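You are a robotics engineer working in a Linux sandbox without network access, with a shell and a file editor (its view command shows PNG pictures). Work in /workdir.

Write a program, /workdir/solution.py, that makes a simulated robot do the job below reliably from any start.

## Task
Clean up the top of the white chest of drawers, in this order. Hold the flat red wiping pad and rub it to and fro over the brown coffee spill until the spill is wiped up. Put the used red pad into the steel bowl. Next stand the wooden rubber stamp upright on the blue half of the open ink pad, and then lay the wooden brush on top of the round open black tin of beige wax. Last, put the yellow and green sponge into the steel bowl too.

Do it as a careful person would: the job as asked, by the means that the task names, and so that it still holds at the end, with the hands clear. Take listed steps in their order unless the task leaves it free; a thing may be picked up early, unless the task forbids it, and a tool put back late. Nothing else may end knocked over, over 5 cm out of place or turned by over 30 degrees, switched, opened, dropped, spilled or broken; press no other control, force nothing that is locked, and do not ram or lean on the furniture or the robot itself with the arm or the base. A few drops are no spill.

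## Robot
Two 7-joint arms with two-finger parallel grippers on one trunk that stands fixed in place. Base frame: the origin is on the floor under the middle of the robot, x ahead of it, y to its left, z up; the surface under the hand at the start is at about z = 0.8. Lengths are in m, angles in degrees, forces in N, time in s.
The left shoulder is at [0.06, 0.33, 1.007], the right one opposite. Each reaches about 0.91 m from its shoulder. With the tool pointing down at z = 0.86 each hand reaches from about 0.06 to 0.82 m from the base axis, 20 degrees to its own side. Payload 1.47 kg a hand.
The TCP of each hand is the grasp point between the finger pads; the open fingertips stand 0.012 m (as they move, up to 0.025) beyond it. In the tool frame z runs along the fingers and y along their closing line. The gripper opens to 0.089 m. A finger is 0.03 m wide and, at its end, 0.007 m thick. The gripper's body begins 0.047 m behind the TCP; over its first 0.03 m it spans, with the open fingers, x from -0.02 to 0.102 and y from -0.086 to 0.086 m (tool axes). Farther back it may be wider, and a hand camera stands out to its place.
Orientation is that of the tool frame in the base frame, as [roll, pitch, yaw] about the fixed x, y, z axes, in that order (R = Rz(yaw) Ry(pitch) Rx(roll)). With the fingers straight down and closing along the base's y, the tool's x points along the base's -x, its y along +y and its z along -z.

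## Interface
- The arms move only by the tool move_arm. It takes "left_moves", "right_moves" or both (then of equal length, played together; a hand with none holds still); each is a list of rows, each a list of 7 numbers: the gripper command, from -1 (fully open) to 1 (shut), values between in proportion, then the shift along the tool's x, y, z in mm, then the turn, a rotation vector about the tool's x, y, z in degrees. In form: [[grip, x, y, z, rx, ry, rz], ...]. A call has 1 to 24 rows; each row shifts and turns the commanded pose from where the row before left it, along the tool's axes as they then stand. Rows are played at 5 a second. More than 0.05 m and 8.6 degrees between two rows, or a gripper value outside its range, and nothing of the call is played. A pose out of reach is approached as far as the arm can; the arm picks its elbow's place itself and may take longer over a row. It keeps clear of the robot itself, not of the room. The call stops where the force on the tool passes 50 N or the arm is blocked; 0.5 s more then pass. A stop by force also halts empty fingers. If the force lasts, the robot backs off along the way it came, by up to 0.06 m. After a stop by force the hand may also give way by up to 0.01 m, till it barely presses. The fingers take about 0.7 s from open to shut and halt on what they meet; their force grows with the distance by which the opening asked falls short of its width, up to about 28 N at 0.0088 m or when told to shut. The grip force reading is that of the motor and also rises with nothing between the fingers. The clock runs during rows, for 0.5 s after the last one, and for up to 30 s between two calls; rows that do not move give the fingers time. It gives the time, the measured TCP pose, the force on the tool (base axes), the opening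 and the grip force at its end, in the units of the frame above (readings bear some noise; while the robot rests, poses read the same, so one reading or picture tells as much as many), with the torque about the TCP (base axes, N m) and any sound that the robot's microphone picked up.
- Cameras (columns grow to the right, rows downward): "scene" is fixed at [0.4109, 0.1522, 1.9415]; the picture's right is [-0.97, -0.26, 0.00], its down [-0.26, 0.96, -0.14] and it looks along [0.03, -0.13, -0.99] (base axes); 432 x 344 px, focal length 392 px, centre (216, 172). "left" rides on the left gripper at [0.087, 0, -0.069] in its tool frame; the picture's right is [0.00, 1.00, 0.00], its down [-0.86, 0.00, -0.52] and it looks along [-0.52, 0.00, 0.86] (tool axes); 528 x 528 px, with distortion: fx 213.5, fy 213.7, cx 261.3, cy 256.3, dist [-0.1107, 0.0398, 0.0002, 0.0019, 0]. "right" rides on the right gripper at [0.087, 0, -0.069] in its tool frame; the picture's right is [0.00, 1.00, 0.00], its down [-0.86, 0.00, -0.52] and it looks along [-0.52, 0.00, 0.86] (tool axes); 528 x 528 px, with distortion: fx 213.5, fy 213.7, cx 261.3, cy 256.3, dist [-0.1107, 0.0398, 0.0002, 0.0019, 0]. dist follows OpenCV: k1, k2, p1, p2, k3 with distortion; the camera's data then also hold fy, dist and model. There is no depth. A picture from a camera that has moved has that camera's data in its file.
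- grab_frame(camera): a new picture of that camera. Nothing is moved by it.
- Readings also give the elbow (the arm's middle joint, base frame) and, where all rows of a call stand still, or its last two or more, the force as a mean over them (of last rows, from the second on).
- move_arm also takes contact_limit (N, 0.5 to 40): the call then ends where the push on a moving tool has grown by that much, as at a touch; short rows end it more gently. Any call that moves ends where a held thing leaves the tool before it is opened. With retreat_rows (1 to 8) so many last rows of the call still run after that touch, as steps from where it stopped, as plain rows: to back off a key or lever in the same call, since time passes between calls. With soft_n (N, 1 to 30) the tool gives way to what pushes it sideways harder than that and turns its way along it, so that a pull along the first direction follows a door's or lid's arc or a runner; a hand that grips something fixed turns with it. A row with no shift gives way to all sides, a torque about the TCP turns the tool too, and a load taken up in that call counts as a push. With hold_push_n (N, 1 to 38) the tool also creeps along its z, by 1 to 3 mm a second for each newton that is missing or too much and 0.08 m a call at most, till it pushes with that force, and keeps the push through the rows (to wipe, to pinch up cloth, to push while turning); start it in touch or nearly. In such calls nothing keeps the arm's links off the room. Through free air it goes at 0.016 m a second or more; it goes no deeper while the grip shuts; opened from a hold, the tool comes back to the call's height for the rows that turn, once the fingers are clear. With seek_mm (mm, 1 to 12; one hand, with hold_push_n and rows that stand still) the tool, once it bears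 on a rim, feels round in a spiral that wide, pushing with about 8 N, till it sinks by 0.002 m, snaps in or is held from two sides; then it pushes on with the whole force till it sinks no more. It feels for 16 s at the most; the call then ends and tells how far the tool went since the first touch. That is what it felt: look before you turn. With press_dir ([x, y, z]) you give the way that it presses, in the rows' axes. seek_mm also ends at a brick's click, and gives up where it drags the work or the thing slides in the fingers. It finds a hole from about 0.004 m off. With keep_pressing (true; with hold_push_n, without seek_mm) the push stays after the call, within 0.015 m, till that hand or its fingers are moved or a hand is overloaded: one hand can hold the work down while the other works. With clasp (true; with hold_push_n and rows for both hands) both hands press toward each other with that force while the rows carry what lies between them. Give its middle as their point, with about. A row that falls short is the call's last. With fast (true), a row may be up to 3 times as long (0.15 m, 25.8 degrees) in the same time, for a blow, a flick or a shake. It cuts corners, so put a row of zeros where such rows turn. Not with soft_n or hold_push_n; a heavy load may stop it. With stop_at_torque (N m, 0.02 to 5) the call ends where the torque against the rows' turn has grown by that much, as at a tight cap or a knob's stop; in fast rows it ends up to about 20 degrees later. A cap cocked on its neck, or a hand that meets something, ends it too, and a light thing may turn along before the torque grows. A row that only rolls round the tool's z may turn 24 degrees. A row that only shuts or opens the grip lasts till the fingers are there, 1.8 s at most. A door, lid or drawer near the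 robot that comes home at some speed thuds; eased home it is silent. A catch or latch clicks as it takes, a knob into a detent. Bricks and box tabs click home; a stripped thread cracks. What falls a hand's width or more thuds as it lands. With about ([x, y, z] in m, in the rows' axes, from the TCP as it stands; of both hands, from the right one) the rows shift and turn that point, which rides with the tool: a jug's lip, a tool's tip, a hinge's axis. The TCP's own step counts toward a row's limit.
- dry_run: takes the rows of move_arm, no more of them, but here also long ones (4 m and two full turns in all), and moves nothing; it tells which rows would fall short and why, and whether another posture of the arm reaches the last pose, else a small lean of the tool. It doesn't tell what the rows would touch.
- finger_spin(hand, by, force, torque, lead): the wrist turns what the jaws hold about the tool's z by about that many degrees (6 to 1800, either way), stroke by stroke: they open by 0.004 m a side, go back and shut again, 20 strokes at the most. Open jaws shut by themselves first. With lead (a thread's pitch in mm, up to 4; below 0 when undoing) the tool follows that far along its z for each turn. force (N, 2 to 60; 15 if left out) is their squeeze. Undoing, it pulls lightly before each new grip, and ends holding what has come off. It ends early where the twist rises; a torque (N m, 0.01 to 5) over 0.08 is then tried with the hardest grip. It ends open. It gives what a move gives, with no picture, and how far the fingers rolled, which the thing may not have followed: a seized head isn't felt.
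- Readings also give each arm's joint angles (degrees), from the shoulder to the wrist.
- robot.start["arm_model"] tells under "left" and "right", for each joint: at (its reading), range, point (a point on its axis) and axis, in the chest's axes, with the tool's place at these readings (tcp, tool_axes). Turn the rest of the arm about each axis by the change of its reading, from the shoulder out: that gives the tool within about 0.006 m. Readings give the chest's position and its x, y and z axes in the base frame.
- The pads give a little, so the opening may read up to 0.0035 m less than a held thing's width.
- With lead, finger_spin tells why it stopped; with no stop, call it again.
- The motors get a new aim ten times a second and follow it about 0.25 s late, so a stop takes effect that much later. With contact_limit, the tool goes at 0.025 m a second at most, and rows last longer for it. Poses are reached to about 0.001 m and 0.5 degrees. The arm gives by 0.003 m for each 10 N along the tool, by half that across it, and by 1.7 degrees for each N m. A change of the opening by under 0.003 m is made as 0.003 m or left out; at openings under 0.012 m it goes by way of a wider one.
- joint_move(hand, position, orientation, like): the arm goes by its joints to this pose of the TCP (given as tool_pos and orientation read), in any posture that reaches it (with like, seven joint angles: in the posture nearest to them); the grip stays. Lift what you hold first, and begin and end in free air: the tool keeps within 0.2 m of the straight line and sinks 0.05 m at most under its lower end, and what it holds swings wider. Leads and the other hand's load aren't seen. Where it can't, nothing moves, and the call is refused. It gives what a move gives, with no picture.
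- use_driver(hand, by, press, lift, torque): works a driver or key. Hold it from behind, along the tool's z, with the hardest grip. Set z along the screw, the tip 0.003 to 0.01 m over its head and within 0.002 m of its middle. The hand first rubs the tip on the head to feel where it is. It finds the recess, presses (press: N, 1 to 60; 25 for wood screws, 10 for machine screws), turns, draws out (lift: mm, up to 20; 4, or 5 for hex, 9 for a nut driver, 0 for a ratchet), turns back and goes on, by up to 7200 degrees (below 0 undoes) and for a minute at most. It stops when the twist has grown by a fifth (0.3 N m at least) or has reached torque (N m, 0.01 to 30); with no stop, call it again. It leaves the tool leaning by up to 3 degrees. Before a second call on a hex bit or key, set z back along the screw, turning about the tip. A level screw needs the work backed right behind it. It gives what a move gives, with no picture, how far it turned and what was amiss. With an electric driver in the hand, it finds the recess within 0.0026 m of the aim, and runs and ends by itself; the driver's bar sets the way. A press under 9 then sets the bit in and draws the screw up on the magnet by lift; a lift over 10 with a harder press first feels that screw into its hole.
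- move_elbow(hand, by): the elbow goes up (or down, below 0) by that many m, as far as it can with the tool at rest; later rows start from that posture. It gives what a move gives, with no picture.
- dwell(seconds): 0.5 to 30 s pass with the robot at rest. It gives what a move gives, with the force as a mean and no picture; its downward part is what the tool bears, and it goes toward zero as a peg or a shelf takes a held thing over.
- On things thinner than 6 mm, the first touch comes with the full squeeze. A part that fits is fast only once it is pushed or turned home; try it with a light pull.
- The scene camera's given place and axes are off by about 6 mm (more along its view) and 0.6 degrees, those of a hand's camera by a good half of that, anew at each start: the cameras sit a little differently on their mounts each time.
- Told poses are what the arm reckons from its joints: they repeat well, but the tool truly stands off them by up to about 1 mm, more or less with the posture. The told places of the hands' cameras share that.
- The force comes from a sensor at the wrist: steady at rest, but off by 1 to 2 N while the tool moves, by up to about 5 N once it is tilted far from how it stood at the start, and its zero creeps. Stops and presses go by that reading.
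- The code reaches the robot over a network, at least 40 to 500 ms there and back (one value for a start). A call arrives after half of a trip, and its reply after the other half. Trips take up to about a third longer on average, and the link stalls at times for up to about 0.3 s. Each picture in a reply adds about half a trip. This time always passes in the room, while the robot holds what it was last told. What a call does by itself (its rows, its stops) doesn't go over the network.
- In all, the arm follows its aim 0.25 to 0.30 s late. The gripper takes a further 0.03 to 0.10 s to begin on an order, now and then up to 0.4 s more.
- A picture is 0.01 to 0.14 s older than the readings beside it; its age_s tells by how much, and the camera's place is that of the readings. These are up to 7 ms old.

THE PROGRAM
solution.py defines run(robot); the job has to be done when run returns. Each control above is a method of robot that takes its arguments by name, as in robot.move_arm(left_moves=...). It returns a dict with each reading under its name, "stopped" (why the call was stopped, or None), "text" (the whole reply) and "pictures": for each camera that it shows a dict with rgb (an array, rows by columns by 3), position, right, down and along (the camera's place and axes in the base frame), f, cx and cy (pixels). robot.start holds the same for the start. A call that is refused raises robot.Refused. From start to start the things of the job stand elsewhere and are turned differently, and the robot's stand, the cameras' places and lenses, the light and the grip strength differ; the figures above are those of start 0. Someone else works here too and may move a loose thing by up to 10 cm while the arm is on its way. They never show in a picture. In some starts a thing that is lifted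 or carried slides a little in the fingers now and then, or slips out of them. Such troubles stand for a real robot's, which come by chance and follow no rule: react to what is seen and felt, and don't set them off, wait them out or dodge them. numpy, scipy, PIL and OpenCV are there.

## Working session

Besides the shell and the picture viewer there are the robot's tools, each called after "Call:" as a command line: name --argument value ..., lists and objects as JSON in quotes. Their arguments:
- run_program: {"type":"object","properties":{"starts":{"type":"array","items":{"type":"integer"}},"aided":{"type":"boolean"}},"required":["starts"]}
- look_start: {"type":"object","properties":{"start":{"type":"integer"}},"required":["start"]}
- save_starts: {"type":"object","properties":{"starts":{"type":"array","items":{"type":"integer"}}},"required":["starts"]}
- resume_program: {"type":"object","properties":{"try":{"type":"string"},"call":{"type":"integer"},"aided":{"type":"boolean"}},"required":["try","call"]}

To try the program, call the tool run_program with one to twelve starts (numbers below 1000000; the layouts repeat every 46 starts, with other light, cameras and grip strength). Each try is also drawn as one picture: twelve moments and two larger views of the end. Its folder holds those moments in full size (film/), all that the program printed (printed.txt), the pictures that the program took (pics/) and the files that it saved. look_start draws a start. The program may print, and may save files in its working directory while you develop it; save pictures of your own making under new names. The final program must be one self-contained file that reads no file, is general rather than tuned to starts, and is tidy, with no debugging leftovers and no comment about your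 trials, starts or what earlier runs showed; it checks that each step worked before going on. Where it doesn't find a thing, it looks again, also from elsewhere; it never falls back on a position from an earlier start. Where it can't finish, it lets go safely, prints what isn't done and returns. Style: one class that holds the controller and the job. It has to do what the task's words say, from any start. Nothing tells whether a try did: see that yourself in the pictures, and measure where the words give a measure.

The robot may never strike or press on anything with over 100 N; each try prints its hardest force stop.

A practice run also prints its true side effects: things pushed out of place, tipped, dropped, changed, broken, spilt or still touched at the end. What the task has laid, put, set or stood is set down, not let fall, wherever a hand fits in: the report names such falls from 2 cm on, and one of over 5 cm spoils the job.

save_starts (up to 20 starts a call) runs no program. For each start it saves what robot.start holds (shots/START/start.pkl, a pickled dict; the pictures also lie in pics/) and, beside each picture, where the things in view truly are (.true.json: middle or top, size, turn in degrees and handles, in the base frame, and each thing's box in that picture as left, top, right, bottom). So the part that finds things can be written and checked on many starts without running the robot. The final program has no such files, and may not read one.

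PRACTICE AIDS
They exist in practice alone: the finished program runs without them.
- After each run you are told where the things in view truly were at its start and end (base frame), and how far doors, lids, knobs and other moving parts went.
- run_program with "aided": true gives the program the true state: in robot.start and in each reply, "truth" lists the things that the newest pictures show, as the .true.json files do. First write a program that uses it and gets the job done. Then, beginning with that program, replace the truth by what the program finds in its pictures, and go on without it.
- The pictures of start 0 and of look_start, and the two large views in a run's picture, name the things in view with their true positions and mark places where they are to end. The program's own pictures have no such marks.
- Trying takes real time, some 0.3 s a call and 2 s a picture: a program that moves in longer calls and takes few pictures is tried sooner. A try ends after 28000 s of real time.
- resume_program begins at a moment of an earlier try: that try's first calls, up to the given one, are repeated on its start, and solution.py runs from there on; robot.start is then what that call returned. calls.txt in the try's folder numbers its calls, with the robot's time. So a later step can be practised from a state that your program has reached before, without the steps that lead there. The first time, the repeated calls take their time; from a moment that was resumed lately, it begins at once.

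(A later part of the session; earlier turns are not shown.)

```bash
cd /workdir; cat src/a_geom.py src/b_vision.py
```

```text
"""Clean up the top of the chest of drawers.

The spill is wiped up with the red pad, the pad goes into the bowl, the stamp onto the ink
pad, the brush onto the wax tin and the sponge into the bowl.

Things are found by fitting their outlines to colour masks of the hand cameras' pictures,
mapped onto the plane of the top. Grasps and ways are chosen with a model of the arms and of
the room. A pose is (x, y, z, yaw, tilt, roll): with all angles 0 the fingers point down and
the camera is on the far side; tilt leans the fingertips toward the camera's side.
"""
import functools
import heapq
import itertools
import math
from collections import Counter
from contextlib import contextmanager, suppress
from types import SimpleNamespace as Record

import cv2
import numpy as np
from scipy.ndimage import gaussian_filter1d, maximum_filter1d
from scipy.spatial.transform import Rotation

TOP = 0.8  # height of the chest's top
DEPTH, WIDTH = 0.49, 1.04  # its size
WALL_GAP = 0.02  # from its back edge to the wall
SHELF_DEPTH, SHELF_HEIGHT = 0.30, 1.39  # the shelf on that wall
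SIDES = {"left": 1, "right": -1}
OPEN = 0.0887  # widest gap of the fingers
UP = np.array([0.0, 0.0, 1.0])

CELL = 0.002  # grid on the plane of the top that pictures are mapped onto
ORIGIN = np.array([0.10, -0.76])
GRID = np.stack(np.mgrid[:480, :800], -1) * CELL + ORIGIN


# ---------------------------------------------------------------- geometry

def frames(angles):
    """Tool axes for (yaw, tilt, roll)."""
    angles = np.asarray(angles, float)
    turn = Rotation.from_euler("ZYX", angles.reshape(-1, 3) * [1, -1, 1], degrees=True)
    return (turn.as_matrix() * [1, -1, -1]).reshape(angles.shape[:-1] + (3, 3))


def angles_of(axes):
    """(yaw, tilt, roll) for tool axes."""
    x, y, z = np.moveaxis(axes[..., 2, :], -1, 0)
    return np.stack([bearing(axes[..., 0]), np.degrees(np.arcsin(x.clip(-1, 1))), np.degrees(np.arctan2(-y, -z))], -1)


def attitudes(yaw, pitch=0, roll=0):
    """The axes of a thing, for arrays of angles."""
    angles = np.stack(np.broadcast_arrays(yaw, pitch, roll), -1)
    return Rotation.from_euler("ZYX", angles, degrees=True).as_matrix()


def spin(yaw):
    """Rotation about the vertical."""
    c, s = math.cos(math.radians(yaw)), math.sin(math.radians(yaw))
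    return np.array([[c, -s, 0], [s, c, 0], [0, 0, 1.0]])


def heading(yaw):
    """Level unit vectors in these directions."""
    yaw = np.radians(yaw)
    return np.stack([np.cos(yaw), np.sin(yaw), np.zeros_like(yaw)], -1)


def bearing(vector):
    return np.degrees(np.arctan2(vector[..., 1], vector[..., 0]))


def wrap(angle, period=360):
    return (angle + period / 2) % period - period / 2


def norm(vector):
    return np.linalg.norm(vector, axis=-1)


def combinations(*choices):
    """One array for each list of choices, together running through all combinations."""
    return [grid.ravel() for grid in np.meshgrid(*choices, indexing="ij")]


def shifted(pose, shift):
    return pose + np.concatenate([shift, np.zeros_like(shift)], -1)


def lifted(pose, rise):
    """The pose backed off by this height, between straight up and along the fingers."""
    back = heading(pose[..., 3]) * np.tan(np.radians(pose[..., 4:5].clip(0) / 2))
    return shifted(pose, (UP - back) * np.asarray(rise)[..., None])


def mirrored(pose, hand):
    """A pose of the left hand, for either hand."""
    return pose * [1, SIDES[hand], 1, SIDES[hand], 1, SIDES[hand]]


def between(a, b, steps):
    """Evenly spaced poses after a, up to b."""
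    part = np.linspace(0, 1, steps + 1)[1:, None]
    return a[..., None, :] + (b - a)[..., None, :] * part


def alike(a, b):
    """Whether poses differ by little."""
    return (norm((a - b)[..., :3]) < 0.02) & (np.abs(wrap((a - b)[..., 3:])).max(-1) < 20)


def crowded(room):
    """A cost for the lack of room."""
    return np.where(room < 0.005, np.inf, 3 * (1 - room / 0.024).clip(0) ** 2)


def cheapest(costs, surcharge):
    """Pairs of total cost and index, the lowest first; surcharges are worked out only as needed."""
    order, heap = np.argsort(costs)[:np.isfinite(costs).sum()], []
    for first in range(0, len(order), 300):
        some = order[first:first + 300]
        while heap and heap[0][0] <= costs[some[0]]:
            yield heapq.heappop(heap)
        for total, i in zip(costs[some] + surcharge(some), some):
            if total < np.inf:
                heapq.heappush(heap, (total, i))
    yield from sorted(heap)


def carried(poses, points):
    """Points given in the tool frame, at these poses."""
    return points @ np.swapaxes(frames(poses[..., 3:]), -1, -2) + poses[..., None, :3]


# ---------------------------------------------------------------- the things

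def block(length, width, low, high, y=0.0):
    return np.stack(combinations([-length / 2, length / 2], [y - width / 2, y + width / 2], [low, high]), -1)


def lathe(*rings):
    """Corners of a round body, from its (radius, height) profile."""
    return np.concatenate([heading(np.arange(0, 360, 20.0)) * r + UP * z for r, z in rings])


# Convex parts; the origin is under the middle of a thing and x runs along it.
SHAPES = {
    "pad": [block(0.15, 0.10, 0, 0.009)],
    "stamp": [block(0.062, 0.032, 0, 0.02), lathe((0.008, 0.02), (0.008, 0.04)),
              lathe((0.008, 0.038), (0.016, 0.06), (0.014, 0.07), (0.006, 0.078))],
    "brush": [block(0.12, 0.036, 0, 0.036)],
    "sponge": [block(0.09, 0.06, 0, 0.032)],
    "ink pad": [block(0.11, 0.072, 0, 0.014), block(0.11, 0.072, 0, 0.007, y=0.073)],
    "tin": [lathe((0.038, 0), (0.038, 0.018))],
    "bowl": [lathe((0.068, 0), (0.113, 0.096))],
    "bottle": [lathe((0.04, 0), (0.04, 0.15)), lathe((0.055, 0.15), (0.055, 0.225))],
    "timer": [lathe((0.033, 0), (0.033, 0.062))],
    "jug": [lathe((0.05, 0), (0.068, 0.145))],
    "card": [block(0.10, 0.06, 0, 0.002)],
}
WOOD = [block(0.058, 0.026, 0.008, 0.016), lathe((0.006, 0.016), (0.006, 0.041)),
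        lathe((0.006, 0.041), (0.012, 0.052), (0.014, 0.064), (0.008, 0.074))]
BRISTLES = block(0.108, 0.03, 0.006, 0.034)
FELT = block(0.10, 0.062, 0.010, 0.014)
WAX = lathe((0.0355, 0.016))
KNOB = 0.061  # height of the middle of the stamp's knob
RIM_RADIUS, RIM_HEIGHT = 0.107, 0.095

# Hue, saturation and value ranges, with the white of the top as value 1.
COLOURS = {
    "red": [((-14, 12), (0.40, 1), (0.12, 2))],
    "blue": [((212, 250), (0.40, 1), (0.2, 2))],
    "beige": [((36, 46), (0.31, 0.54), (0.5, 2))],
    "wood": [((19, 36), (0.27, 0.66), (0.25, 2))],
    "bristle": [((33, 58), (0.11, 0.50), (0.07, 0.5)), ((33, 58), (0.11, 0.31), (0.5, 0.82))],
    "green": [((95, 160), (0.20, 1), (0.15, 1))],
    "sponge": [((95, 160), (0.14, 1), (0.15, 1)), ((43, 95), (0.42, 1), (0.2, 2))],
    "yellow": [((43, 70), (0.42, 1), (0.2, 2))],
    "brown": [((14, 36), (0.45, 1), (0.25, 1.2))],
    "stained": [((14, 42), (0.16, 1), (0.25, 1.5))],
    "pad in bowl": [((-25, 16), (0.17, 1), (0.08, 2))],
    "sponge in bowl": [((90, 175), (0.10, 1), (0.06, 0.6)), ((36, 70), (0.32, 1), (0.1, 2))],
}
LOOK_ALIKES = {"red": ["timer"], "wood": ["bottle"], "green": ["bottle"], "beige": ["sponge"],
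               "sponge": ["bottle", "card"]}


def resting(colour, parts, axis=(0, 0, 0), lift=0.0, period=180, doubt=0.0, least=0.5):
    """One way for a thing to rest: how it is tipped, which parts show which colour, and how well at least."""
    tip = Rotation.from_rotvec(axis, degrees=True).as_matrix()
    return Record(colour=colour, parts=parts, tip=tip, lift=lift, period=period, doubt=doubt, least=least)


RESTS = {
    "pad": [resting("red", SHAPES["pad"])],
    "ink pad": [resting("blue", [FELT])],
    "tin": [resting("beige", [WAX], period=0)],
    "brush": [resting("bristle", [BRISTLES])],
    "stamp": [resting("wood", WOOD),
              resting("wood", WOOD, (90, 0, 0), 0.016, 360, 0.03),
              resting("wood", WOOD, (0, 90, 0), 0.031, 360, 0.06),
              resting("wood", WOOD, (0, 110, 0), 0.036, 360, 0.06)],
    "sponge": [resting("green", [block(0.088, 0.058, 0.025, 0.032)]),
               resting("sponge", SHAPES["sponge"], doubt=0.3),
               resting("sponge", SHAPES["sponge"], (90, 0, 0), 0.03, doubt=0.35)],
    "bottle": [resting("green", [lathe((0.03, 0), (0.032, 0.1), (0.014, 0.16))], period=0, least=0.25),
               resting("green", [lathe((0.034, 0), (0.037, 0.09), (0.014, 0.16))], (0, 80, 0), 0.03, 360, 0.1)],
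    "timer": [resting("red", [lathe((0.029, 0.04), (0.027, 0.056))], period=0)],
    "jug": [resting("glass", [lathe((0.045, 0), (0.058, 0.145))], period=0, least=0.15)],
    "card": [resting("yellow", SHAPES["card"])],
}

# Finger gaps: round a thing (also a tighter one), asked for to grip it, read while it is held, and to let it go.
GRIPS = {
    "pad": Record(open=[0.078], shut=0.0, held=(0.003, 0.03), release=OPEN),
    "stamp": Record(open=[0.064, 0.048], shut=0.0, held=(0.022, 0.038), release=0.056),
    "brush": Record(open=[0.064, 0.052], shut=0.0, held=(0.028, 0.046), release=0.05),
    "sponge": Record(open=[OPEN, 0.077], shut=0.034, held=(0.02, 0.06), release=0.08),
}

# The pad is held by a fold at one end; its other half is a flap beside the fingers. Along
# the closing line from the TCP toward the flap: what lies on the top, and what wipes.
PAD_SPAN, PAD_HALF = (-0.025, 0.092), 0.053
WIPE_SPAN, WIPE_HALF = (0.004, 0.064), 0.044
PAD_HANG = 0.112  # how far the flap hangs below the TCP
HANGING_PAD = block(0.04, 0.1, -PAD_HANG, 0.0)
WIPE_HEIGHT = 0.03  # of the TCP over the top while it wipes
SPECK = 0.00004  # an area too small to tell from the grain of a picture


def placed(thing, parts=None):
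    """The corners of a thing's parts in the base frame."""
    return [part @ thing.axes.T + thing.at for part in parts or SHAPES[thing.name]]


def prism(corners):
    """An upright box or cylinder round these corners."""
    flat = corners[:, :2].astype(np.float32)
    middle, size, yaw = cv2.minAreaRect(flat)
    centre, radius = cv2.minEnclosingCircle(flat)
    box = Record(at=np.array(middle), yaw=yaw, half=np.array(size) / 2, radius=0.0,
                 bottom=corners[:, 2].min(), top=corners[:, 2].max())
    if math.pi * radius ** 2 < size[0] * size[1]:
        box.at, box.half, box.radius = np.array(centre), np.zeros(2), radius
    return box


def beside(box, points):
    """Level distance of points from a prism; below 0 inside it."""
    local = np.abs((points[..., :2] - box.at) @ spin(box.yaw)[:2, :2]) - box.half
    u, v = local[..., 0], local[..., 1]
    return np.hypot(u.clip(0), v.clip(0)) + np.maximum(u, v).clip(None, 0) - box.radius


# ---------------------------------------------------------------- the arms

def arm_model(start, hand):
    given = start["arm_model"][hand]
    chest = np.array(start["chest position"])
    axis = np.array(given["axis"]) / norm(np.array(given["axis"]))[:, None]
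    return Record(zero=np.radians(given["at"]), limits=np.radians(given["range"]), axis=axis,
                  cross=np.array([np.cross(np.eye(3), a) for a in axis]),
                  point=np.array(given["point"]) + chest, tcp=np.array(given["tcp"]) + chest,
                  tool=np.array(given["tool_axes"]).T, shoulder=np.array(given["point"][0]) + chest)


def forward(arm, joints):
    """TCP, tool axes, and a point and the axis of each joint, for rows of joint angles."""
    turn = (joints - arm.zero)[..., None, None]
    steps = np.eye(3) + np.sin(turn) * arm.cross + (1 - np.cos(turn)) * (arm.cross @ arm.cross)
    axes, shift = np.broadcast_to(np.eye(3), (len(joints), 3, 3)), 0.0
    points, lines = np.empty((2, len(joints), 7, 3))
    for i in range(7):
        points[:, i], lines[:, i] = axes @ arm.point[i] + shift, axes @ arm.axis[i]
        axes = axes @ steps[:, i]
        shift = points[:, i] - axes @ arm.point[i]
    return axes @ arm.tcp + shift, axes @ arm.tool, points, lines


def inverse(arm, joints, poses, rounds, ease=0.0):
    """Damped least squares toward the poses; ease untwists the arm as far as they allow."""
    wanted = frames(poses[:, 3:])
    for _ in range(rounds):
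        tcp, axes, points, lines = forward(arm, joints)
        turn = Rotation.from_matrix(wanted @ axes.transpose(0, 2, 1)).as_rotvec()
        error = np.c_[poses[:, :3] - tcp, 0.3 * turn]
        miss = norm(error)
        error *= np.minimum(1, 0.1 / (miss + 1e-9))[:, None]
        slope = np.concatenate([np.cross(lines, tcp[:, None] - points), 0.3 * lines], 2)
        free = -ease * joints * [0, 0, 1, 0, 0.5, 0, 0]
        error -= (free[:, None] @ slope)[:, 0]
        gain = np.linalg.solve(slope.transpose(0, 2, 1) @ slope + 1e-4 * np.eye(6), error[..., None])
        joints = (joints + free + (slope @ gain)[..., 0]).clip(*arm.limits.T)
    return joints, miss


def easy_posture(arm, pose):
    """The posture with the elbow up and the wrist untwisted that reaches a pose."""
    sense, out = arm.axis[0, 2], bearing(pose[:3] - arm.shoulder)
    joints = np.radians([[sense * out, 10, 0, 100, 0, 80, -sense * wrap(pose[3] - out)]])
    joints, _ = inverse(arm, joints, pose[None], 40, ease=0.2)
    return inverse(arm, joints, pose[None], 5)[0][0]


def follow(arm, joints, ways):
    """The postures that the arm takes along each way, and whether it keeps up with the way."""
    joints = np.tile(joints, (len(ways), 1))
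    postures, sound = [], np.ones(len(ways), bool)
    for poses in ways.transpose(1, 0, 2):
        after, miss = inverse(arm, joints, poses, 3)
        sound &= (miss < 0.002) & (np.abs(after - joints).max(1) < 0.6)
        joints = after
        postures.append(joints)
    slack = np.minimum(joints - arm.limits[:, 0], arm.limits[:, 1] - joints).min(1)
    return np.stack(postures, 1), sound & (slack > 0.1)


def stretch(arm, poses):
    """The least distance from shoulder to wrist that these poses need; the arm has 0.648 m."""
    along = frames(poses[..., 3:])[..., 2]
    span = poses[..., :3] - 0.247 * along - arm.shoulder
    axial = (span * along).sum(-1)
    return np.hypot(np.sqrt(norm(span) ** 2 - axial ** 2) - 0.076, axial)


def finger_reach(gap):
    """How far the fingertips stand beyond the TCP; they swing forward as they close."""
    return math.sqrt(0.055 ** 2 - (gap / 2 - 0.0088) ** 2) - 0.030


def rod(a, b, radius):
    """Balls (x, y, z, radius) in a row."""
    count = 1 + math.ceil(norm(np.subtract(b, a)) / max(1.5 * radius, 0.011))
    return np.c_[np.linspace(a, b, count), np.full(count, radius)]


def packed(corners, radius):
    """Balls that fill the box round these corners."""
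    low, high = corners.min(0), corners.max(0)
    inset = np.minimum(radius, (high - low) / 2)
    rows = [np.linspace(a, b, 1 + math.ceil((b - a) / (2.2 * radius))) for a, b in zip(low + inset, high - inset)]
    return np.stack(combinations(*rows, [1.25 * radius]), -1)


def hand_balls(gap):
    """The gripper with its camera and the wrist, as balls in the tool frame."""
    inner, tip = gap / 2, finger_reach(gap)
    knuckle = 0.042 + 0.75 * inner
    half = [rod((x, inner + 0.004, tip - 0.004), (x, inner + 0.009, tip - 0.048), 0.004) for x in (-0.011, 0, 0.011)]
    for x in (-0.008, 0.008):
        half += [rod((x, inner + 0.012, tip - 0.054), (x, knuckle, tip - 0.068), 0.01),
                 rod((x, knuckle - 0.012, tip - 0.08), (x, 0.045, -0.085), 0.01),
                 rod((2 * x, 0.006, -0.051), (2 * x, 0.044, -0.051), 0.008)]
    half = np.concatenate(half)
    return np.concatenate([
        half, half * [1, -1, 1, 1],
        rod((0, -0.026, -0.074), (0, 0.026, -0.074), 0.028), rod((0, -0.018, -0.11), (0, 0.018, -0.11), 0.037),
        rod((0, 0, -0.16), (0, 0, -0.25), 0.05), rod((-0.043, 0, -0.087), (-0.043, 0, -0.105), 0.018),
        rod((0.094, 0, -0.064), (0.094, 0, -0.086), 0.019), rod((0.045, 0, -0.117), (0.075, 0, -0.103), 0.01)])


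CAMERA = np.array([0.087, 0, -0.069])
HAND_BULK = np.array([[0, 0, -0.04, 0.09], [0.08, 0, -0.08, 0.045], [0, 0, -0.14, 0.06], [0, 0, -0.23, 0.06]])
LINK_RADII = np.array([0.07] * 4 + [0.06] * 5 + [0.07] * 2 + [0.05])


def arm_balls(arm, joints, tool_balls):
    """Centres and radii of balls that cover the arm and its tool, for rows of joint angles."""
    tcp, axes, points, lines = forward(arm, joints)
    shoulder, elbow, wrist, forearm = points[:, 0], points[:, 3], points[:, 4], lines[:, 4]
    crook = wrist + forearm * ((elbow - wrist) * forearm).sum(1, keepdims=True)
    links = [between(shoulder, elbow, 4), between(crook, wrist, 7), between(wrist, tcp - 0.247 * axes[..., 2], 2)[:, :1]]
    tool = tool_balls[:, :3] @ axes.transpose(0, 2, 1) + tcp[:, None]
    return np.concatenate(links + [tool], 1), np.r_[LINK_RADII, tool_balls[:, 3]]


def unhidden(eye, points, centres, radii):
    """Which points the eye sees past these balls."""
    toward, rays = centres - eye, points - eye
    far = norm(toward)
    apart = (far > radii + 0.015) & (centres[:, 2] + radii > points[..., 2].min())
    cones = np.sqrt(1 - (radii[apart] / far[apart]) ** 2)
    cosines = (rays / norm(rays)[..., None]).astype(np.float32) @ (toward[apart] / far[apart, None]).T.astype(np.float32)
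    return (cosines < cones).all(-1)


# ---------------------------------------------------------------- pictures

def pixels(picture, points):
    """Where points appear in a picture; far outside it if they are behind the camera."""
    offset = points - picture["position"]
    depth = offset @ picture["along"]
    x, y = (offset @ picture[axis] / np.maximum(depth, 1e-3) for axis in ("right", "down"))
    k1, k2, p1, p2, k3 = picture.get("dist", np.zeros(5))
    square = np.minimum(x * x + y * y, 100)
    gain = 1 + square * (k1 + square * (k2 + square * k3))
    u = picture["cx"] + picture["f"] * (x * gain + 2 * p1 * x * y + p2 * (square + 2 * x * x))
    v = picture["cy"] + picture.get("fy", picture["f"]) * (y * gain + p1 * (square + 2 * y * y) + 2 * p2 * x * y)
    return np.where(depth > 1e-3, u, -1e4), v


def in_frame(picture, u, v):
    rows, columns = picture["rgb"].shape[:2]
    return (u > 1) & (u < columns - 2) & (v > 1) & (v < rows - 2)


def on_top(flat, height=0.0):
    return np.concatenate([flat, np.full_like(flat[..., :1], TOP + height)], -1)


def grown(mask, distance):
    """The mask widened by a distance, or narrowed by one below 0."""
    size = 2 * round(abs(distance) / CELL) + 1
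    disc = cv2.getStructuringElement(cv2.MORPH_ELLIPSE, (size, size))
    return (cv2.dilate if distance > 0 else cv2.erode)(mask.astype(np.uint8), disc) > 0


def make_view(picture, centres, radii, top):
    """A picture mapped onto the grid and balanced so that the top is white.

    The balls are what of the robot may hide the top; top marks the cells that belong to it.
    """
    eye = np.array(picture["position"])
    u, v = pixels(picture, on_top(GRID))
    rgb = cv2.GaussianBlur(picture["rgb"].astype(np.float32), (0, 0), 0.7)
    rgb = cv2.remap(rgb, u.astype(np.float32), v.astype(np.float32), cv2.INTER_LINEAR)
    clear = unhidden(eye, on_top(GRID[2::4, 2::4]), centres, radii + 0.003)
    seen = in_frame(picture, u, v) & clear.repeat(4, 0).repeat(4, 1)
    sample = rgb[::3, ::3][(seen & top)[::3, ::3]]
    if len(sample) < 300:
        sample = picture["rgb"][::4, ::4].reshape(-1, 3).astype(np.float32)
    light = sample.sum(1) + 1
    bright = sample[light >= np.percentile(light, 40)]
    rgb /= np.median(bright, 0) + 1e-3
    hue, saturation, value = cv2.split(cv2.cvtColor(rgb, cv2.COLOR_RGB2HSV))
    return Record(eye=eye, rgb=rgb, seen=seen, hsv=(wrap(hue - 120) + 120, saturation, value), masks={})


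def coloured(view, colour):
    """The cells of a view that show a colour."""
    if colour not in view.masks:
        view.masks[colour] = view.seen & np.any(
            [np.all([(a >= low) & (a <= high) for a, (low, high) in zip(view.hsv, ranges)], 0)
             for ranges in COLOURS[colour]], 0)
    return view.masks[colour]


def glassy(view, top):
    """The cells of a view that have a little less red than the top round them, as clear glass has."""
    red, green, _ = cv2.split(cv2.GaussianBlur(view.rgb, (0, 0), 2))
    tint = green / (red + 1e-3)
    plain = (view.seen & top & (np.abs(tint - 1) < 0.04) & (green > 0.7)).astype(np.float32)
    around = cv2.blur(tint * plain, (161, 161)) / (cv2.blur(plain, (161, 161)) + 1e-4)
    return (tint > around + 0.005) & (tint < 1.09) & (green > 0.55)


def cast(view, points):
    """The grid cells in front of which points appear in a view, as (row, column)."""
    scale = (view.eye[2] - TOP) / np.maximum(view.eye[2] - points[..., 2:], 0.02)
    return (view.eye[:2] + (points[..., :2] - view.eye[:2]) * scale - ORIGIN) / CELL


def outline(view, parts, window=(slice(0, GRID.shape[0]), slice(0, GRID.shape[1]))):
    """The cells of a window that convex parts cover in a view."""
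    rows, columns = window
    mask = np.zeros((rows.stop - rows.start, columns.stop - columns.start), np.uint8)
    for part in parts:
        corners = (cast(view, part) - (rows.start, columns.start))[:, ::-1]
        cv2.fillConvexPoly(mask, cv2.convexHull((corners * 16).astype(np.int32)), 1, shift=4)
    return mask


def precision(view, spot):
    """How finely a view places what lies at a spot: the nearer and the steeper, the better."""
    offset = view.eye - on_top(spot[:2])
    return offset[2] / (offset @ offset)


def sureness(thing, views, shares):
    """How well views fix a thing's place, given the share of it that each shows."""
    return sum(share ** 2 * precision(view, thing.at) for view, share in zip(views, shares))


def window_round(cells, margin):
    low = (cells.min(0) - margin / CELL).clip(0, np.subtract(GRID.shape[:2], 1)).astype(int)
    high = (cells.max(0) + margin / CELL).clip(low + 1, GRID.shape[:2]).astype(int)
    return slice(low[0], high[0]), slice(low[1], high[1])


def posed(name, rest, x, y, yaw, floor):
    return Record(name=name, rest=rest, yaw=yaw, floor=floor, axes=spin(yaw) @ rest.tip,
                  at=np.array([x, y, TOP + floor + rest.lift]), sure=0.0)


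def fit(name, rest, views, evidence, middle, floor):
    """The pose near a middle whose outline best matches the evidence (+1 for, -1 against).

    Its quality is the share of the outline that has the colour, less that of a band round it.
    """
    corners = np.concatenate(rest.parts) @ rest.tip.T
    centre = (corners.min(0) + corners.max(0)) / 2
    radius = norm((corners - centre)[:, :2]).max()
    bounds = block(2 * radius, 2 * radius, 0, corners[:, 2].max() + rest.lift) + on_top(middle, floor)
    windows = [window_round(cast(view, bounds), 0.04) for view in views]
    weights = [precision(view, middle) ** 2 for view in views]

    def thing_at(guess):
        return posed(name, rest, *(guess[:2] - (spin(guess[2]) @ centre)[:2]), guess[2], floor)

    def masks(guess):
        parts = placed(thing_at(guess), rest.parts)
        return [outline(view, parts, window) for view, window in zip(views, windows)]

    def total(found, maps):
        return sum(w * float((m * e[window]).sum()) for w, m, e, window in zip(weights, found, maps, windows))

    def score(guess):
        return total(masks(guess), evidence)

    best = max((np.r_[middle, yaw] for yaw in range(0, max(rest.period, 1), 20)), key=score)
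    high = score(best)
    for size in (8, 4, 2, 1, 0.5):
        steps = np.diag([0.001, 0.001, 1.5])[:3 if rest.period else 2] * size
        for _ in range(6):
            value, guess = max(((score(g), g) for g in best + np.r_[steps, -steps]), key=lambda pair: pair[0])
            if value <= high:
                break
            high, best = value, guess
    inside = masks(best)
    band = [grown(mask, 0.014) & ~grown(mask, 0.005) for mask in inside]
    known = [e != 0 for e in evidence]
    shares = [float((m * k[w]).sum()) / max(m.sum(), 1) for m, k, w in zip(inside, known, windows)]
    thing = thing_at(best)
    thing.shown, thing.sure = max(shares), sureness(thing, views, shares)
    thing.quality = (total(inside, [e > 0 for e in evidence]) / (total(inside, known) + 1) - rest.doubt
                     - 1.5 * total(band, [e > 0.5 for e in evidence]) / (total(band, known) + 1))
    return thing


def blobs(mask, least):
    """The connected patches of a mask with at least this area, the largest first."""
    count, labels, stats, _ = cv2.connectedComponentsWithStats(mask.astype(np.uint8))
    order = 1 + np.argsort(-stats[1:count, cv2.CC_STAT_AREA])
    return [labels == i for i in order if stats[i, cv2.CC_STAT_AREA] * CELL ** 2 >= least]


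def slopes(view):
    """The change of log brightness along x and y, 0 where the view sees nothing."""
    level = cv2.GaussianBlur(np.log(view.rgb.mean(2) + 0.05), (0, 0), 0.8)
    sound = grown(view.seen, -0.006)
    return [change * sound for change in np.gradient(level)], sound


def find_top(views):
    """The x of the front edge and the y of the right edge of the chest's top.

    They are where two straight edges lie about the size of the top apart, with plain white between.
    """
    edges = []
    for axis, size, across in ((0, DEPTH, (-0.3, 0.4)), (1, WIDTH, (0.36, 0.7))):
        line, other = GRID[:, 0, 0] if axis == 0 else GRID[0, :, 1], GRID[..., 1 - axis]
        edge, white, known = np.zeros((3, len(line)))
        for view in views:
            change, sound = slopes(view)
            usable = sound & (other > across[0]) & (other < across[1])
            step = np.abs((change[axis].clip(-0.04, 0.04) * usable).sum(1 - axis))
            edge += gaussian_filter1d(maximum_filter1d(step, 9), 3)
            white += (usable & (view.hsv[1] < 0.07) & (np.abs(view.hsv[2] - 1) < 0.2)).sum(1 - axis)
            known += usable.sum(1 - axis)
        span = round((size + 0.008) / CELL)
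        plain = np.convolve(white / (known + 1), np.ones(span) / span, "valid")[:-1]
        edges.append(float(line[np.argmax(np.sqrt(edge[:-span] * edge[span:]) * plain ** 4)]) + 0.003)
    return edges


def find_bowl(views, doubt):
    """The bowl, from the ring of edges that its rim shows, or None; doubt counts against each place."""
    reach = round(0.125 / CELL)
    x, y = np.mgrid[-reach:reach + 1, -reach:reach + 1] * CELL
    ring = np.exp(-((np.hypot(x, y) - RIM_RADIUS) / 0.006) ** 2)
    ring /= ring.sum()
    twice = 2 * np.arctan2(y, x)
    match, known = np.zeros(GRID.shape[:2], np.float32), []
    for view in views:
        (dx, dy), sound = slopes(view)
        square = dx * dx + dy * dy + 0.025 ** 2
        cells = cast(view, on_top(GRID, RIM_HEIGHT)).astype(np.float32)
        layers = np.stack([(dx * dx - dy * dy) / square, 2 * dx * dy / square, sound], -1).astype(np.float32)
        layers = cv2.split(cv2.remap(layers, cells[..., 1], cells[..., 0], cv2.INTER_LINEAR))
        for layer, kernel in zip(layers, (np.cos(twice), np.sin(twice))):
            match += cv2.filter2D(layer, -1, ring * kernel, borderType=cv2.BORDER_CONSTANT)
        known.append(cv2.filter2D(layers[2], -1, ring, borderType=cv2.BORDER_CONSTANT))
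    quality = match / (sum(known) + 0.3) - doubt
    best = np.unravel_index(np.argmax(quality), quality.shape)
    bowl = posed("bowl", resting(None, SHAPES["bowl"]), *GRID[best], 0.0, 0.0)
    bowl.quality, bowl.sure = quality[best], sureness(bowl, views, [share[best] for share in known])
    return bowl if bowl.quality > 0.23 else None


def lid_brightness(ink_pad, views):
    """How bright the views are where this pose of the ink pad puts its black lid."""
    values = [view.hsv[2][(outline(view, placed(ink_pad)[1:]) > 0) & view.seen] for view in views]
    return np.concatenate(values + [np.full(50, 0.6)]).mean()
```

```bash
cd /workdir; cat src/c_see.py src/d_move.py
```

```text
# ---------------------------------------------------------------- the job

LOOSE = ("bowl", "pad", "stamp", "brush", "sponge", "ink pad", "tin")
OTHERS = ("bottle", "timer", "card")
TARGETS = {"pad": "bowl", "stamp": "ink pad", "brush": "tin", "sponge": "bowl"}  # in the job's order
PARK = np.array([0.40, 0.33, 1.16, 0, 32, -12])  # of the left hand; its camera overlooks the top
LOOKOUTS = np.array([[0.33, 0.20, 1.14, 0, 25, -5], [0.50, 0.22, 1.08, 0, 35, -5]])
TRIES = 8


class Cleaner:
    """The controller and the job. A step that goes wrong raises RuntimeError and is tried again."""

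    def __init__(self, robot):
        self.robot = robot
        self.now = robot.start
        self.arms = {hand: arm_model(robot.start, hand) for hand in SIDES}
        self.gaps = {hand: OPEN for hand in SIDES}  # as asked for
        self.held = {hand: None for hand in SIDES}
        self.things = {}
        self.views, self.shown = [], set()  # the last survey, and the things that showed in it
        self.left_in_bowl, self.in_bowl = set(), set()  # by what the hands did, and as seen
        self.spill = self.dirty = None  # cells that the coffee covered, and that are yet to be wiped
        self.displaced = np.zeros(3)  # how far the ink pad was moved off the spill
        self.tries = Counter()
        self.aim, self.failed = None, []  # the grasp under way, and those that went wrong
        self.top = (np.abs(GRID[..., 0] - 0.55) < 0.2) & (np.abs(GRID[..., 1]) < 0.35)
        self.front = self.right = None

    # ------------------------------------------------------------ readings

    def joints(self, hand):
        return np.radians(self.now[f"{hand}_joint angles"])

    def gap(self, hand):
        return self.now[f"{hand}_finger_gap"]

    def pose(self, hand):
        axes = Rotation.from_euler("xyz", self.now[f"{hand}_orientation"], degrees=True).as_matrix()
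        return np.r_[self.now[f"{hand}_tool_pos"], angles_of(axes)]

    def tool_balls(self, hand):
        balls = hand_balls(self.gap(hand))
        return np.r_[balls, self.held[hand].balls] if self.held[hand] else balls

    def load_of(self, name):
        return next((load for load in self.held.values() if load and load.name == name), None)

    def holds(self, hand, name):
        low, high = GRIPS[name].held
        return low < self.gap(hand) < high and self.now[f"{hand}_grasp_force"] > 2

    # ------------------------------------------------------------ seeing

    def view_of(self, picture):
        balls = [arm_balls(self.arms[hand], self.joints(hand)[None], self.tool_balls(hand)) for hand in SIDES]
        return make_view(picture, np.concatenate([centres[0] for centres, _ in balls]),
                         np.concatenate([radii for _, radii in balls]), self.top)

    def look(self, *cameras):
        return [self.view_of(self.robot.grab_frame(camera=camera)["pictures"][camera]) for camera in cameras]

    def inset(self, points):
        """How far points lie inside the edges of the top."""
        x, y = points[..., 0] - self.front, points[..., 1] - self.right
        return np.minimum(np.minimum(x, DEPTH - x), np.minimum(y, WIDTH - y))

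    def covered(self, view, names):
        """The cells that these things hide in a view."""
        return outline(view, [part for name in names if name in self.things for part in placed(self.things[name])]) > 0

    def floor_under(self, name, spot):
        """The height of what a thing at this spot rests on."""
        floor = 0.0
        if name in ("stamp", "brush", "sponge"):
            for support in {"ink pad", "tin"} & self.things.keys():
                box = prism(placed(self.things[support])[0])
                if beside(box, spot) < 0:
                    floor = box.top - TOP
        return floor

    def matches(self, name, rest, views):
        """The poses in which a thing that rests this way might fit the views."""
        zone = self.inset(GRID) > (0.01 if name == "jug" else -0.15)
        height = (np.concatenate(rest.parts) @ rest.tip.T)[:, 2].mean() + rest.lift
        evidence, middles = [], []
        for view in views:
            telling = zone & view.seen & ~grown(self.covered(view, ["bowl"]), 0.006)
            if name in LOOSE:
                telling &= ~grown(self.covered(view, LOOK_ALIKES.get(rest.colour, [])), 0.012)
            elif name == "jug":
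                telling &= ~grown(self.covered(view, self.things.keys() - {name}), 0.01)
            hidden = self.covered(view, {"stamp", "brush", "sponge", "bottle", "timer", "jug"} - {name})
            mask = telling & (glassy(view, self.top) if name == "jug" else coloured(view, rest.colour))
            if name == "bottle":  # its label is taken in
                mask = grown(grown(mask, 0.016), -0.016) & telling
            weight = np.where(self.top & ~self.covered(view, {"tin"} - {name}), 1, 0.3).astype(np.float32)
            evidence.append(mask * weight - (telling & ~mask & ~hidden))
            for blob in blobs(grown(grown(grown(mask, 0.002), -0.006), 0.004), 0.0004)[:4]:
                middle = GRID[blob].mean(0)
                middles.append(middle + (view.eye[:2] - middle) * height / (view.eye[2] - TOP))
        if name in self.things:
            middles.insert(0, np.concatenate(placed(self.things[name], rest.parts)).mean(0)[:2])
        fits = [fit(name, rest, views, evidence, middle, self.floor_under(name, middle))
                for i, middle in enumerate(middles)
                if self.inset(middle) > -0.01 and all(norm(middle - other) > 0.02 for other in middles[:i])]
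        return [thing for thing in fits if thing.shown > 0.3 and self.inset(thing.at) > 0.012]

    def find(self, name, views):
        """The best match for a thing in these views, or None; it has to be better far from where it was."""
        old, found = self.things.get(name), []
        if name == "bowl":
            far = norm(GRID - old.at[:2]).clip(0, 0.4) if old else 0
            return find_bowl(views, (self.inset(GRID) < 0.04) + 0.3 * far)

        def belief(new):
            return new.quality + (0.12 - min(norm(new.at - old.at), 0.4) if old else 0)

        for rest in RESTS[name]:
            if all(thing.quality < 0.85 - rest.doubt for thing in found):
                found += [thing for thing in self.matches(name, rest, views) if belief(thing) + rest.doubt > rest.least]
        thing = max(found, key=belief, default=None)
        if thing and name == "ink pad":
            sides = [posed(name, thing.rest, *thing.at[:2], thing.yaw + turn, 0.0) for turn in (0, 180)]
            best = min(sides, key=lambda side: lid_brightness(side, views))
            thing.yaw, thing.axes = best.yaw, best.axes
        return thing

    def update(self, views, names=LOOSE):
        """Take over the places of those things that the views show, and return their names.

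        A poorer view than the last counts only if the thing has tipped or clearly moved.
        """
        shown = set()
        for name in names:
            if name in self.in_bowl or self.load_of(name):
                continue
            old, new = self.things.get(name), self.find(name, views)
            if new:
                shown.add(name)
                if (not old or new.sure > 0.7 * old.sure or norm(new.at - old.at) > 0.012 + 0.03 / new.sure
                        or new.axes[:, 2] @ old.axes[:, 2] < 0.5 and new.sure > 1.2):
                    self.things[name] = new
        return shown

    def shows_in_bowl(self, name, view):
        """Whether the colour of the pad or the sponge fills a good part of the bowl's mouth."""
        mouth = outline(view, [lathe((0.095, RIM_HEIGHT)) + self.things["bowl"].at]) > 0
        inside = coloured(view, f"{name} in bowl") & mouth & ~grown(self.covered(view, ["bottle"]), 0.012)
        return inside.sum() > 0.05 * mouth.sum()

    def stain(self, views, colour):
        """The cells that have a colour in most views that see them, and those that any view sees."""
        wet, known = np.zeros((2,) + GRID.shape[:2], np.int8)
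        for view in views:
            bare = view.seen & self.top & ~grown(self.covered(view, self.things), 0.004)
            wet += bare & coloured(view, colour)
            known += bare
        return 2 * wet > known, known > 0

    def account(self, views):
        """Update what is known from these views, and note which things they account for."""
        self.shown |= self.update(views, ["bowl"])
        inside = {name for name in {"pad", "sponge"} - self.things.keys()
                  if "bowl" in self.shown and any(self.shows_in_bowl(name, view) for view in views)}
        self.in_bowl |= inside & self.left_in_bowl
        self.shown |= self.update(views, LOOSE[1:])
        self.in_bowl |= inside - self.things.keys()
        self.shown |= self.in_bowl
        if "brush" in self.shown and "tin" in self.things:
            if norm((self.things["brush"].at - self.things["tin"].at)[:2]) < 0.06:
                self.shown.add("tin")

    def survey(self):
        """Look over the top with both hands parked."""
        for hand in SIDES:
            self.park(hand)
        self.views, self.shown = self.look(*SIDES), set()
        self.account(self.views)

    def seek(self, *names):
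        """Look from elsewhere until these things have shown."""
        for lookout, hand in itertools.product(LOOKOUTS, SIDES):
            if set(names) - self.shown and self.take_route(hand, mirrored(lookout, hand)):
                self.views += self.look(hand)
                self.park(hand)
                self.account(self.views)
        if set(names) - self.shown:
            self.account(self.look("scene"))
        if set(names) - self.shown:
            raise RuntimeError("can't find the " + " or the ".join(sorted(set(names) - self.shown)))

    # ------------------------------------------------------------ room to move

    def room(self, centres, radii, steep=1.0, skip=None):
        """The least distance of balls from the furniture and the things.

        Heights are known far better than places, so they may count steep times over.
        """
        x, y, z = np.moveaxis(centres, -1, 0)
        wall = self.front + DEPTH + WALL_GAP
        shelf = np.maximum(wall - SHELF_DEPTH - x, SHELF_HEIGHT - z)
        cabinet = np.maximum(self.right + WIDTH + 0.02 - y, self.front - 0.12 - x)
        room = np.minimum(wall - x, np.minimum(shelf, cabinet)) - radii
        room = np.minimum(room, steep * (z - radii - TOP))
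        extent = np.array([[x.min(), y.min()], [x.max(), y.max()]])
        for name, thing in self.things.items():
            if name == skip or norm(thing.at[:2] - thing.at[:2].clip(*extent)) > 0.22:
                continue
            for box in map(prism, placed(thing)):
                aside = beside(box, centres)
                if name == "bowl":
                    aside = 0.9 * np.abs(aside + 0.006 + 0.45 * (box.top - z).clip(0)) - 0.006
                apart = np.maximum(np.maximum(aside, box.bottom - z) - radii, steep * (z - radii - box.top))
                room = np.minimum(room, apart)
        return room.min(-1)

    def arm_room(self, hand, postures, balls, steep=1.0, skip=None):
        """The room of the whole arm in these postures, also from the other arm."""
        centres, radii = arm_balls(self.arms[hand], postures.reshape(-1, 7), balls)
        centres = centres.astype(np.float32)
        other = "left" if hand == "right" else "right"
        theirs, sizes = arm_balls(self.arms[other], self.joints(other)[None], HAND_BULK)
        squares = (centres ** 2).sum(-1)[..., None] + (theirs[0] ** 2).sum(-1) - 2 * centres @ theirs[0].T
        apart = ((np.sqrt(squares.clip(0)) - sizes).min(-1) - radii).min(-1)
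        return np.minimum(apart, self.room(centres, radii, steep, skip)).reshape(postures.shape[:-1])

    def crowding(self, poses, balls, rises=(0, 0.025, 0.06, 0.1), skip=None):
        """A cost for the lack of room round a tool that comes down to these poses."""
        cost = np.zeros(len(poses))
        for rise in rises:
            clear = cost < np.inf
            if clear.any():
                centres = carried(lifted(poses[clear], rise), balls[:, :3]).astype(np.float32)
                cost[clear] = np.maximum(cost[clear], crowded(self.room(centres, balls[:, 3], 6, skip)))
        return cost

    def strain(self, hand, poses):
        """A cost for poses at the end of the arm's reach or of its wrist's turn."""
        arm = self.arms[hand]
        reach = stretch(arm, poses)
        twist = np.abs(wrap(poses[..., 3] - bearing(poses[..., :3] - arm.shoulder)))
        cost = 12 * (reach - 0.59).clip(0) + 0.4 * (twist / 180) ** 2
        return np.where((reach > 0.638) | (twist > 160), np.inf, cost)

    def route(self, hand, joints, start, goal, balls, loaded):
        """The corners and the last posture of a clear way between two poses, or None."""
        routes = (self.bowed_route(hand, joints, start, goal, balls, loaded, bow) for bow in (0, 0.1, -0.1, 0.2, -0.2))
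        return next(filter(None, routes), None)

    def bowed_route(self, hand, joints, start, goal, balls, loaded, bow):
        """The best of a sheaf of ways up, across and down that bend out sideways by the bow."""
        arm = self.arms[hand]
        turn = wrap(goal[3] - start[3])
        turns = [turn, turn - math.copysign(360, turn)] if abs(turn) > 45 else [turn]
        low, high = sorted([start[2], goal[2]])
        levels = np.r_[np.arange(low, high - 0.02, 0.06), high + np.array([0, 0.025, 0.05, 0.08, 0.12, 0.17, 0.24])]
        level, pull, turn = combinations(levels, [0, 0.08, 0.2], turns)
        first, last = np.tile(start, (len(level), 1)), np.tile(goal, (len(level), 1))
        last[:, 3] = start[3] + turn
        corners = []
        for end in (first, last):
            corner = lifted(end, (level - end[:, 2]).clip(0))
            inward = (arm.shoulder - corner[:, :3]) * [1, 1, 0]
            corners.append(shifted(corner, inward * (pull * (1 - 0.4 / norm(inward)).clip(0) / 0.3)[:, None]))
        up, over = corners
        middle = shifted((up + over) / 2, bow * heading(bearing(over - up) + 90))
        ways = np.concatenate([first[:, None], between(first, up, 5), between(up, middle, 13),
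                               between(middle, over, 13), between(over, last, 5)], 1)
        postures, sound = follow(arm, joints, ways)
        room = np.zeros(ways.shape[:2])
        if sound.any():
            room[sound] = self.arm_room(hand, postures[sound], balls)
        least = np.minimum(room[:, [0, -1]].min(1) - 0.002, 0.012)
        tight = (1 - room / (0.028 if loaded else 0.05)).clip(0) ** 2
        cost = (norm(np.diff(ways[..., :3], axis=1)).sum(1) + 0.001 * np.abs(turn) + 3 * loaded * (level - high).clip(0)
                + 2 * tight.max(1) + 4 * tight.mean(1) + 0.5 * np.abs(postures[:, -1] - easy_posture(arm, goal)).max(1))
        cost[~sound | (room.min(1) < least)] = np.inf
        best = np.argmin(cost)
        if np.isinf(cost[best]):
            return None
        return Record(corners=[up[best], middle[best], over[best], last[best]], joints=postures[best, -1])

    def glide(self, hand, joints, way, balls, skip=None):
        """The last posture along a short way close to things, or None if the arm can't go it."""
        poses = np.concatenate([between(a, b, 5) for a, b in zip(way, way[1:])])
        postures, sound = follow(self.arms[hand], joints, poses[None])
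        if sound[0] and self.arm_room(hand, postures, balls, 6, skip).min() > 0.003:
            return postures[0, -1]
        return None

    # ------------------------------------------------------------ moving

    def play(self, hand, rows, **options):
        """Play rows of (shift, turn) with the hand's grip; return why they stopped, or None."""
        stopped = None
        for first in range(0, len(rows), 24):
            moves = [[1 - 2 * self.gaps[hand] / OPEN, *map(float, row)] for row in rows[first:first + 24]]
            self.now = self.robot.move_arm(**{f"{hand}_moves": moves}, **options)
            stopped = self.now["stopped"]
            load = self.held[hand]
            if load and not self.holds(hand, load.name):
                self.held[hand], self.gaps[hand] = None, GRIPS[load.name].release
                raise RuntimeError(f"the {load.name} slipped out of the fingers")
            if stopped:
                break
        return stopped

    def rows(self, hand, way, step):
        """Rows that lead through these poses, with a pause where the way bends."""
        rows, here, course = [], self.pose(hand), np.zeros(3)
        for goal in way:
            goal = np.r_[goal[:3], here[3] + wrap(goal[3] - here[3]), goal[4:]]
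            shift, turn = goal[:3] - here[:3], np.abs(goal[3:] - here[3:]).sum()
            if rows and norm(shift) < 0.001 and turn < 0.5:
                continue
            if norm(course) > 0.005 and shift @ course < 0.9 * norm(shift) * norm(course):
                rows.append(np.zeros(6))
            poses = np.r_[[here], between(here, goal, math.ceil(max(norm(shift) / step, turn / 8, 1)))]
            axes = frames(poses[:, 3:])
            shifts = (np.diff(poses[:, :3], axis=0)[:, None] @ axes[:-1])[:, 0]
            turns = Rotation.from_matrix(axes[:-1].transpose(0, 2, 1) @ axes[1:]).as_rotvec(degrees=True)
            rows += list(np.c_[1000 * shifts, turns])
            here, course = goal, shift
        return rows

    def move(self, hand, *way, step=0.03):
        """Go through free air, and make sure that the hand gets there."""
        for poses, slack in ((way, 1), (way[-1:], 2)):
            if self.play(hand, self.rows(hand, poses, step)):
                raise RuntimeError(f"the {hand} hand was stopped: {self.now['stopped']}")
            error = self.pose(hand) - way[-1]
            if norm(error[:3]) < 0.004 * slack and np.abs(wrap(error[3:])).max() < 2.5 * slack:
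                return
        raise RuntimeError(f"the {hand} hand fell short")

    def feel(self, hand, goal, force=2.5, near=0.01):
        """Creep toward a pose, and tell whether something was in the way.

        A touch that isn't near the goal may be the sensor's noise, and is felt for again.
        """
        for _ in range(4):
            before = self.pose(hand)
            if not self.play(hand, self.rows(hand, [goal], 0.005), contact_limit=force):
                return False
            if norm((self.pose(hand) - goal)[:3]) < near or norm((self.pose(hand) - before)[:3]) < 0.003:
                break
        return True

    def set_gap(self, hand, gap):
        self.gaps[hand] = gap
        self.play(hand, [np.zeros(6)])

    def swing(self, hand, pose):
        """Go to a pose by the joints, into the arm's easiest posture."""
        orientation = Rotation.from_matrix(frames(pose[3:])).as_euler("xyz", degrees=True)
        self.now = self.robot.joint_move(hand=hand, position=pose[:3].tolist(), orientation=orientation.tolist(),
                                         like=np.degrees(easy_posture(self.arms[hand], pose)).tolist())

    def untwist(self, hand):
        """Bring the arm into its easiest posture where the hand is, if there is room for that."""
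        joints, pose = self.joints(hand), self.pose(hand)
        easy = easy_posture(self.arms[hand], pose)
        if np.abs(easy - joints).max() > 0.3:
            if self.arm_room(hand, between(joints, easy, 12), self.tool_balls(hand)).min() > 0.04:
                self.swing(hand, pose)

    def take_route(self, hand, goal):
        """Go to a pose if there is a clear way, and tell whether there was."""
        loaded = self.held[hand] is not None
        route = self.route(hand, self.joints(hand), self.pose(hand), goal, self.tool_balls(hand), loaded)
        if route:
            self.move(hand, *route.corners, step=0.028 if loaded else 0.045)
        return route is not None

    def travel(self, hand, goal):
        """Go to a pose, by way of a roomier one if need be."""
        if self.take_route(hand, goal):
            return
        pose, middle = self.pose(hand), [self.front + 0.17, 0.05 * SIDES[hand], TOP + 0.2]
        for hub in (self.stage(hand, pose), np.r_[middle, pose[3:]], np.r_[middle, 0, 20, 0]):
            if self.take_route(hand, hub):
                self.untwist(hand)
                if self.take_route(hand, goal):
                    return
        raise RuntimeError(f"no clear way for the {hand} hand")

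    def stage(self, hand, pose):
        """A pose well over this one and within easy reach."""
        pose = lifted(pose, max(TOP + 0.2 - pose[2], 0))
        inward = (self.arms[hand].shoulder - pose[:3]) * [1, 1, 0]
        return shifted(pose, inward * max(1 - 0.58 / norm(inward), 0) / 2)

    def approach(self, hand, hover, gap):
        """Bring the empty hand to a pose, in an easy posture and with the fingers set."""
        self.gaps[hand] = gap
        route = self.route(hand, self.joints(hand), self.pose(hand), hover, self.tool_balls(hand), False)
        if not route or np.abs(route.joints - easy_posture(self.arms[hand], hover)).max() > 0.5:
            if self.take_route(hand, self.stage(hand, hover)):
                self.untwist(hand)
        self.travel(hand, hover)

    def park(self, hand):
        """Take the hand to where it overlooks the top; from high up, by the joints if no other way leads there."""
        park = mirrored(PARK, hand)
        if norm(self.pose(hand)[:3] - park[:3]) > 0.01:
            try:
                self.travel(hand, park)
            except RuntimeError:
                if self.pose(hand)[2] < TOP + 0.18:
                    raise
                self.swing(hand, park)
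            self.untwist(hand)

    def inspect(self, name):
        """Look at a thing from close by."""
        x, y, _ = self.things[name].at
        hand = "left" if y > 0 else "right"
        if any(self.take_route(hand, np.array([x - back, y, TOP + 0.16, 0, 30, 0])) for back in (0.06, 0.12, 0.2)):
            self.update(self.look(*SIDES))
            self.park(hand)

    def sight(self, hand, near, name):
        """Look at a thing past what the hand holds, from the best pose round a given one."""
        side, rise = combinations([-90, 90, 180, -135, 135], [0.03, 0.07])
        poses = shifted(lifted(np.tile(near, (len(side), 1)), rise), 0.07 * heading(near[3] + side))
        balls, thing = self.tool_balls(hand), self.things[name]
        marks = lathe((RIM_RADIUS, RIM_HEIGHT)) if name == "bowl" else packed(thing.rest.parts[0], 0.005)[:, :3]
        marks = marks @ thing.axes.T + thing.at
        centres, eyes = carried(poses, balls[:, :3]), carried(poses, CAMERA[None])[:, 0]
        shown = [unhidden(eye, marks, near_eye, balls[:, 3] + 0.003).mean() for eye, near_eye in zip(eyes, centres)]
        cost = (self.strain(hand, poses) + 2 * rise - 3 * np.array(shown) + 2 * norm(poses[:, :3] - self.pose(hand)[:3])
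                + np.where(self.room(centres, balls[:, 3]) < 0.022, np.inf, 0))
        for i in np.argsort(cost)[:min(3, np.isfinite(cost).sum())]:
            route = self.route(hand, self.joints(hand), self.pose(hand), poses[i], balls, True)
            if route and self.route(hand, route.joints, poses[i], near, balls, True):
                self.move(hand, *route.corners, step=0.028)
                break
        if not any(name in self.update(self.look(*cameras)) for cameras in (SIDES, [hand], ["scene"])):
            raise RuntimeError(f"can't see the {name}")
```

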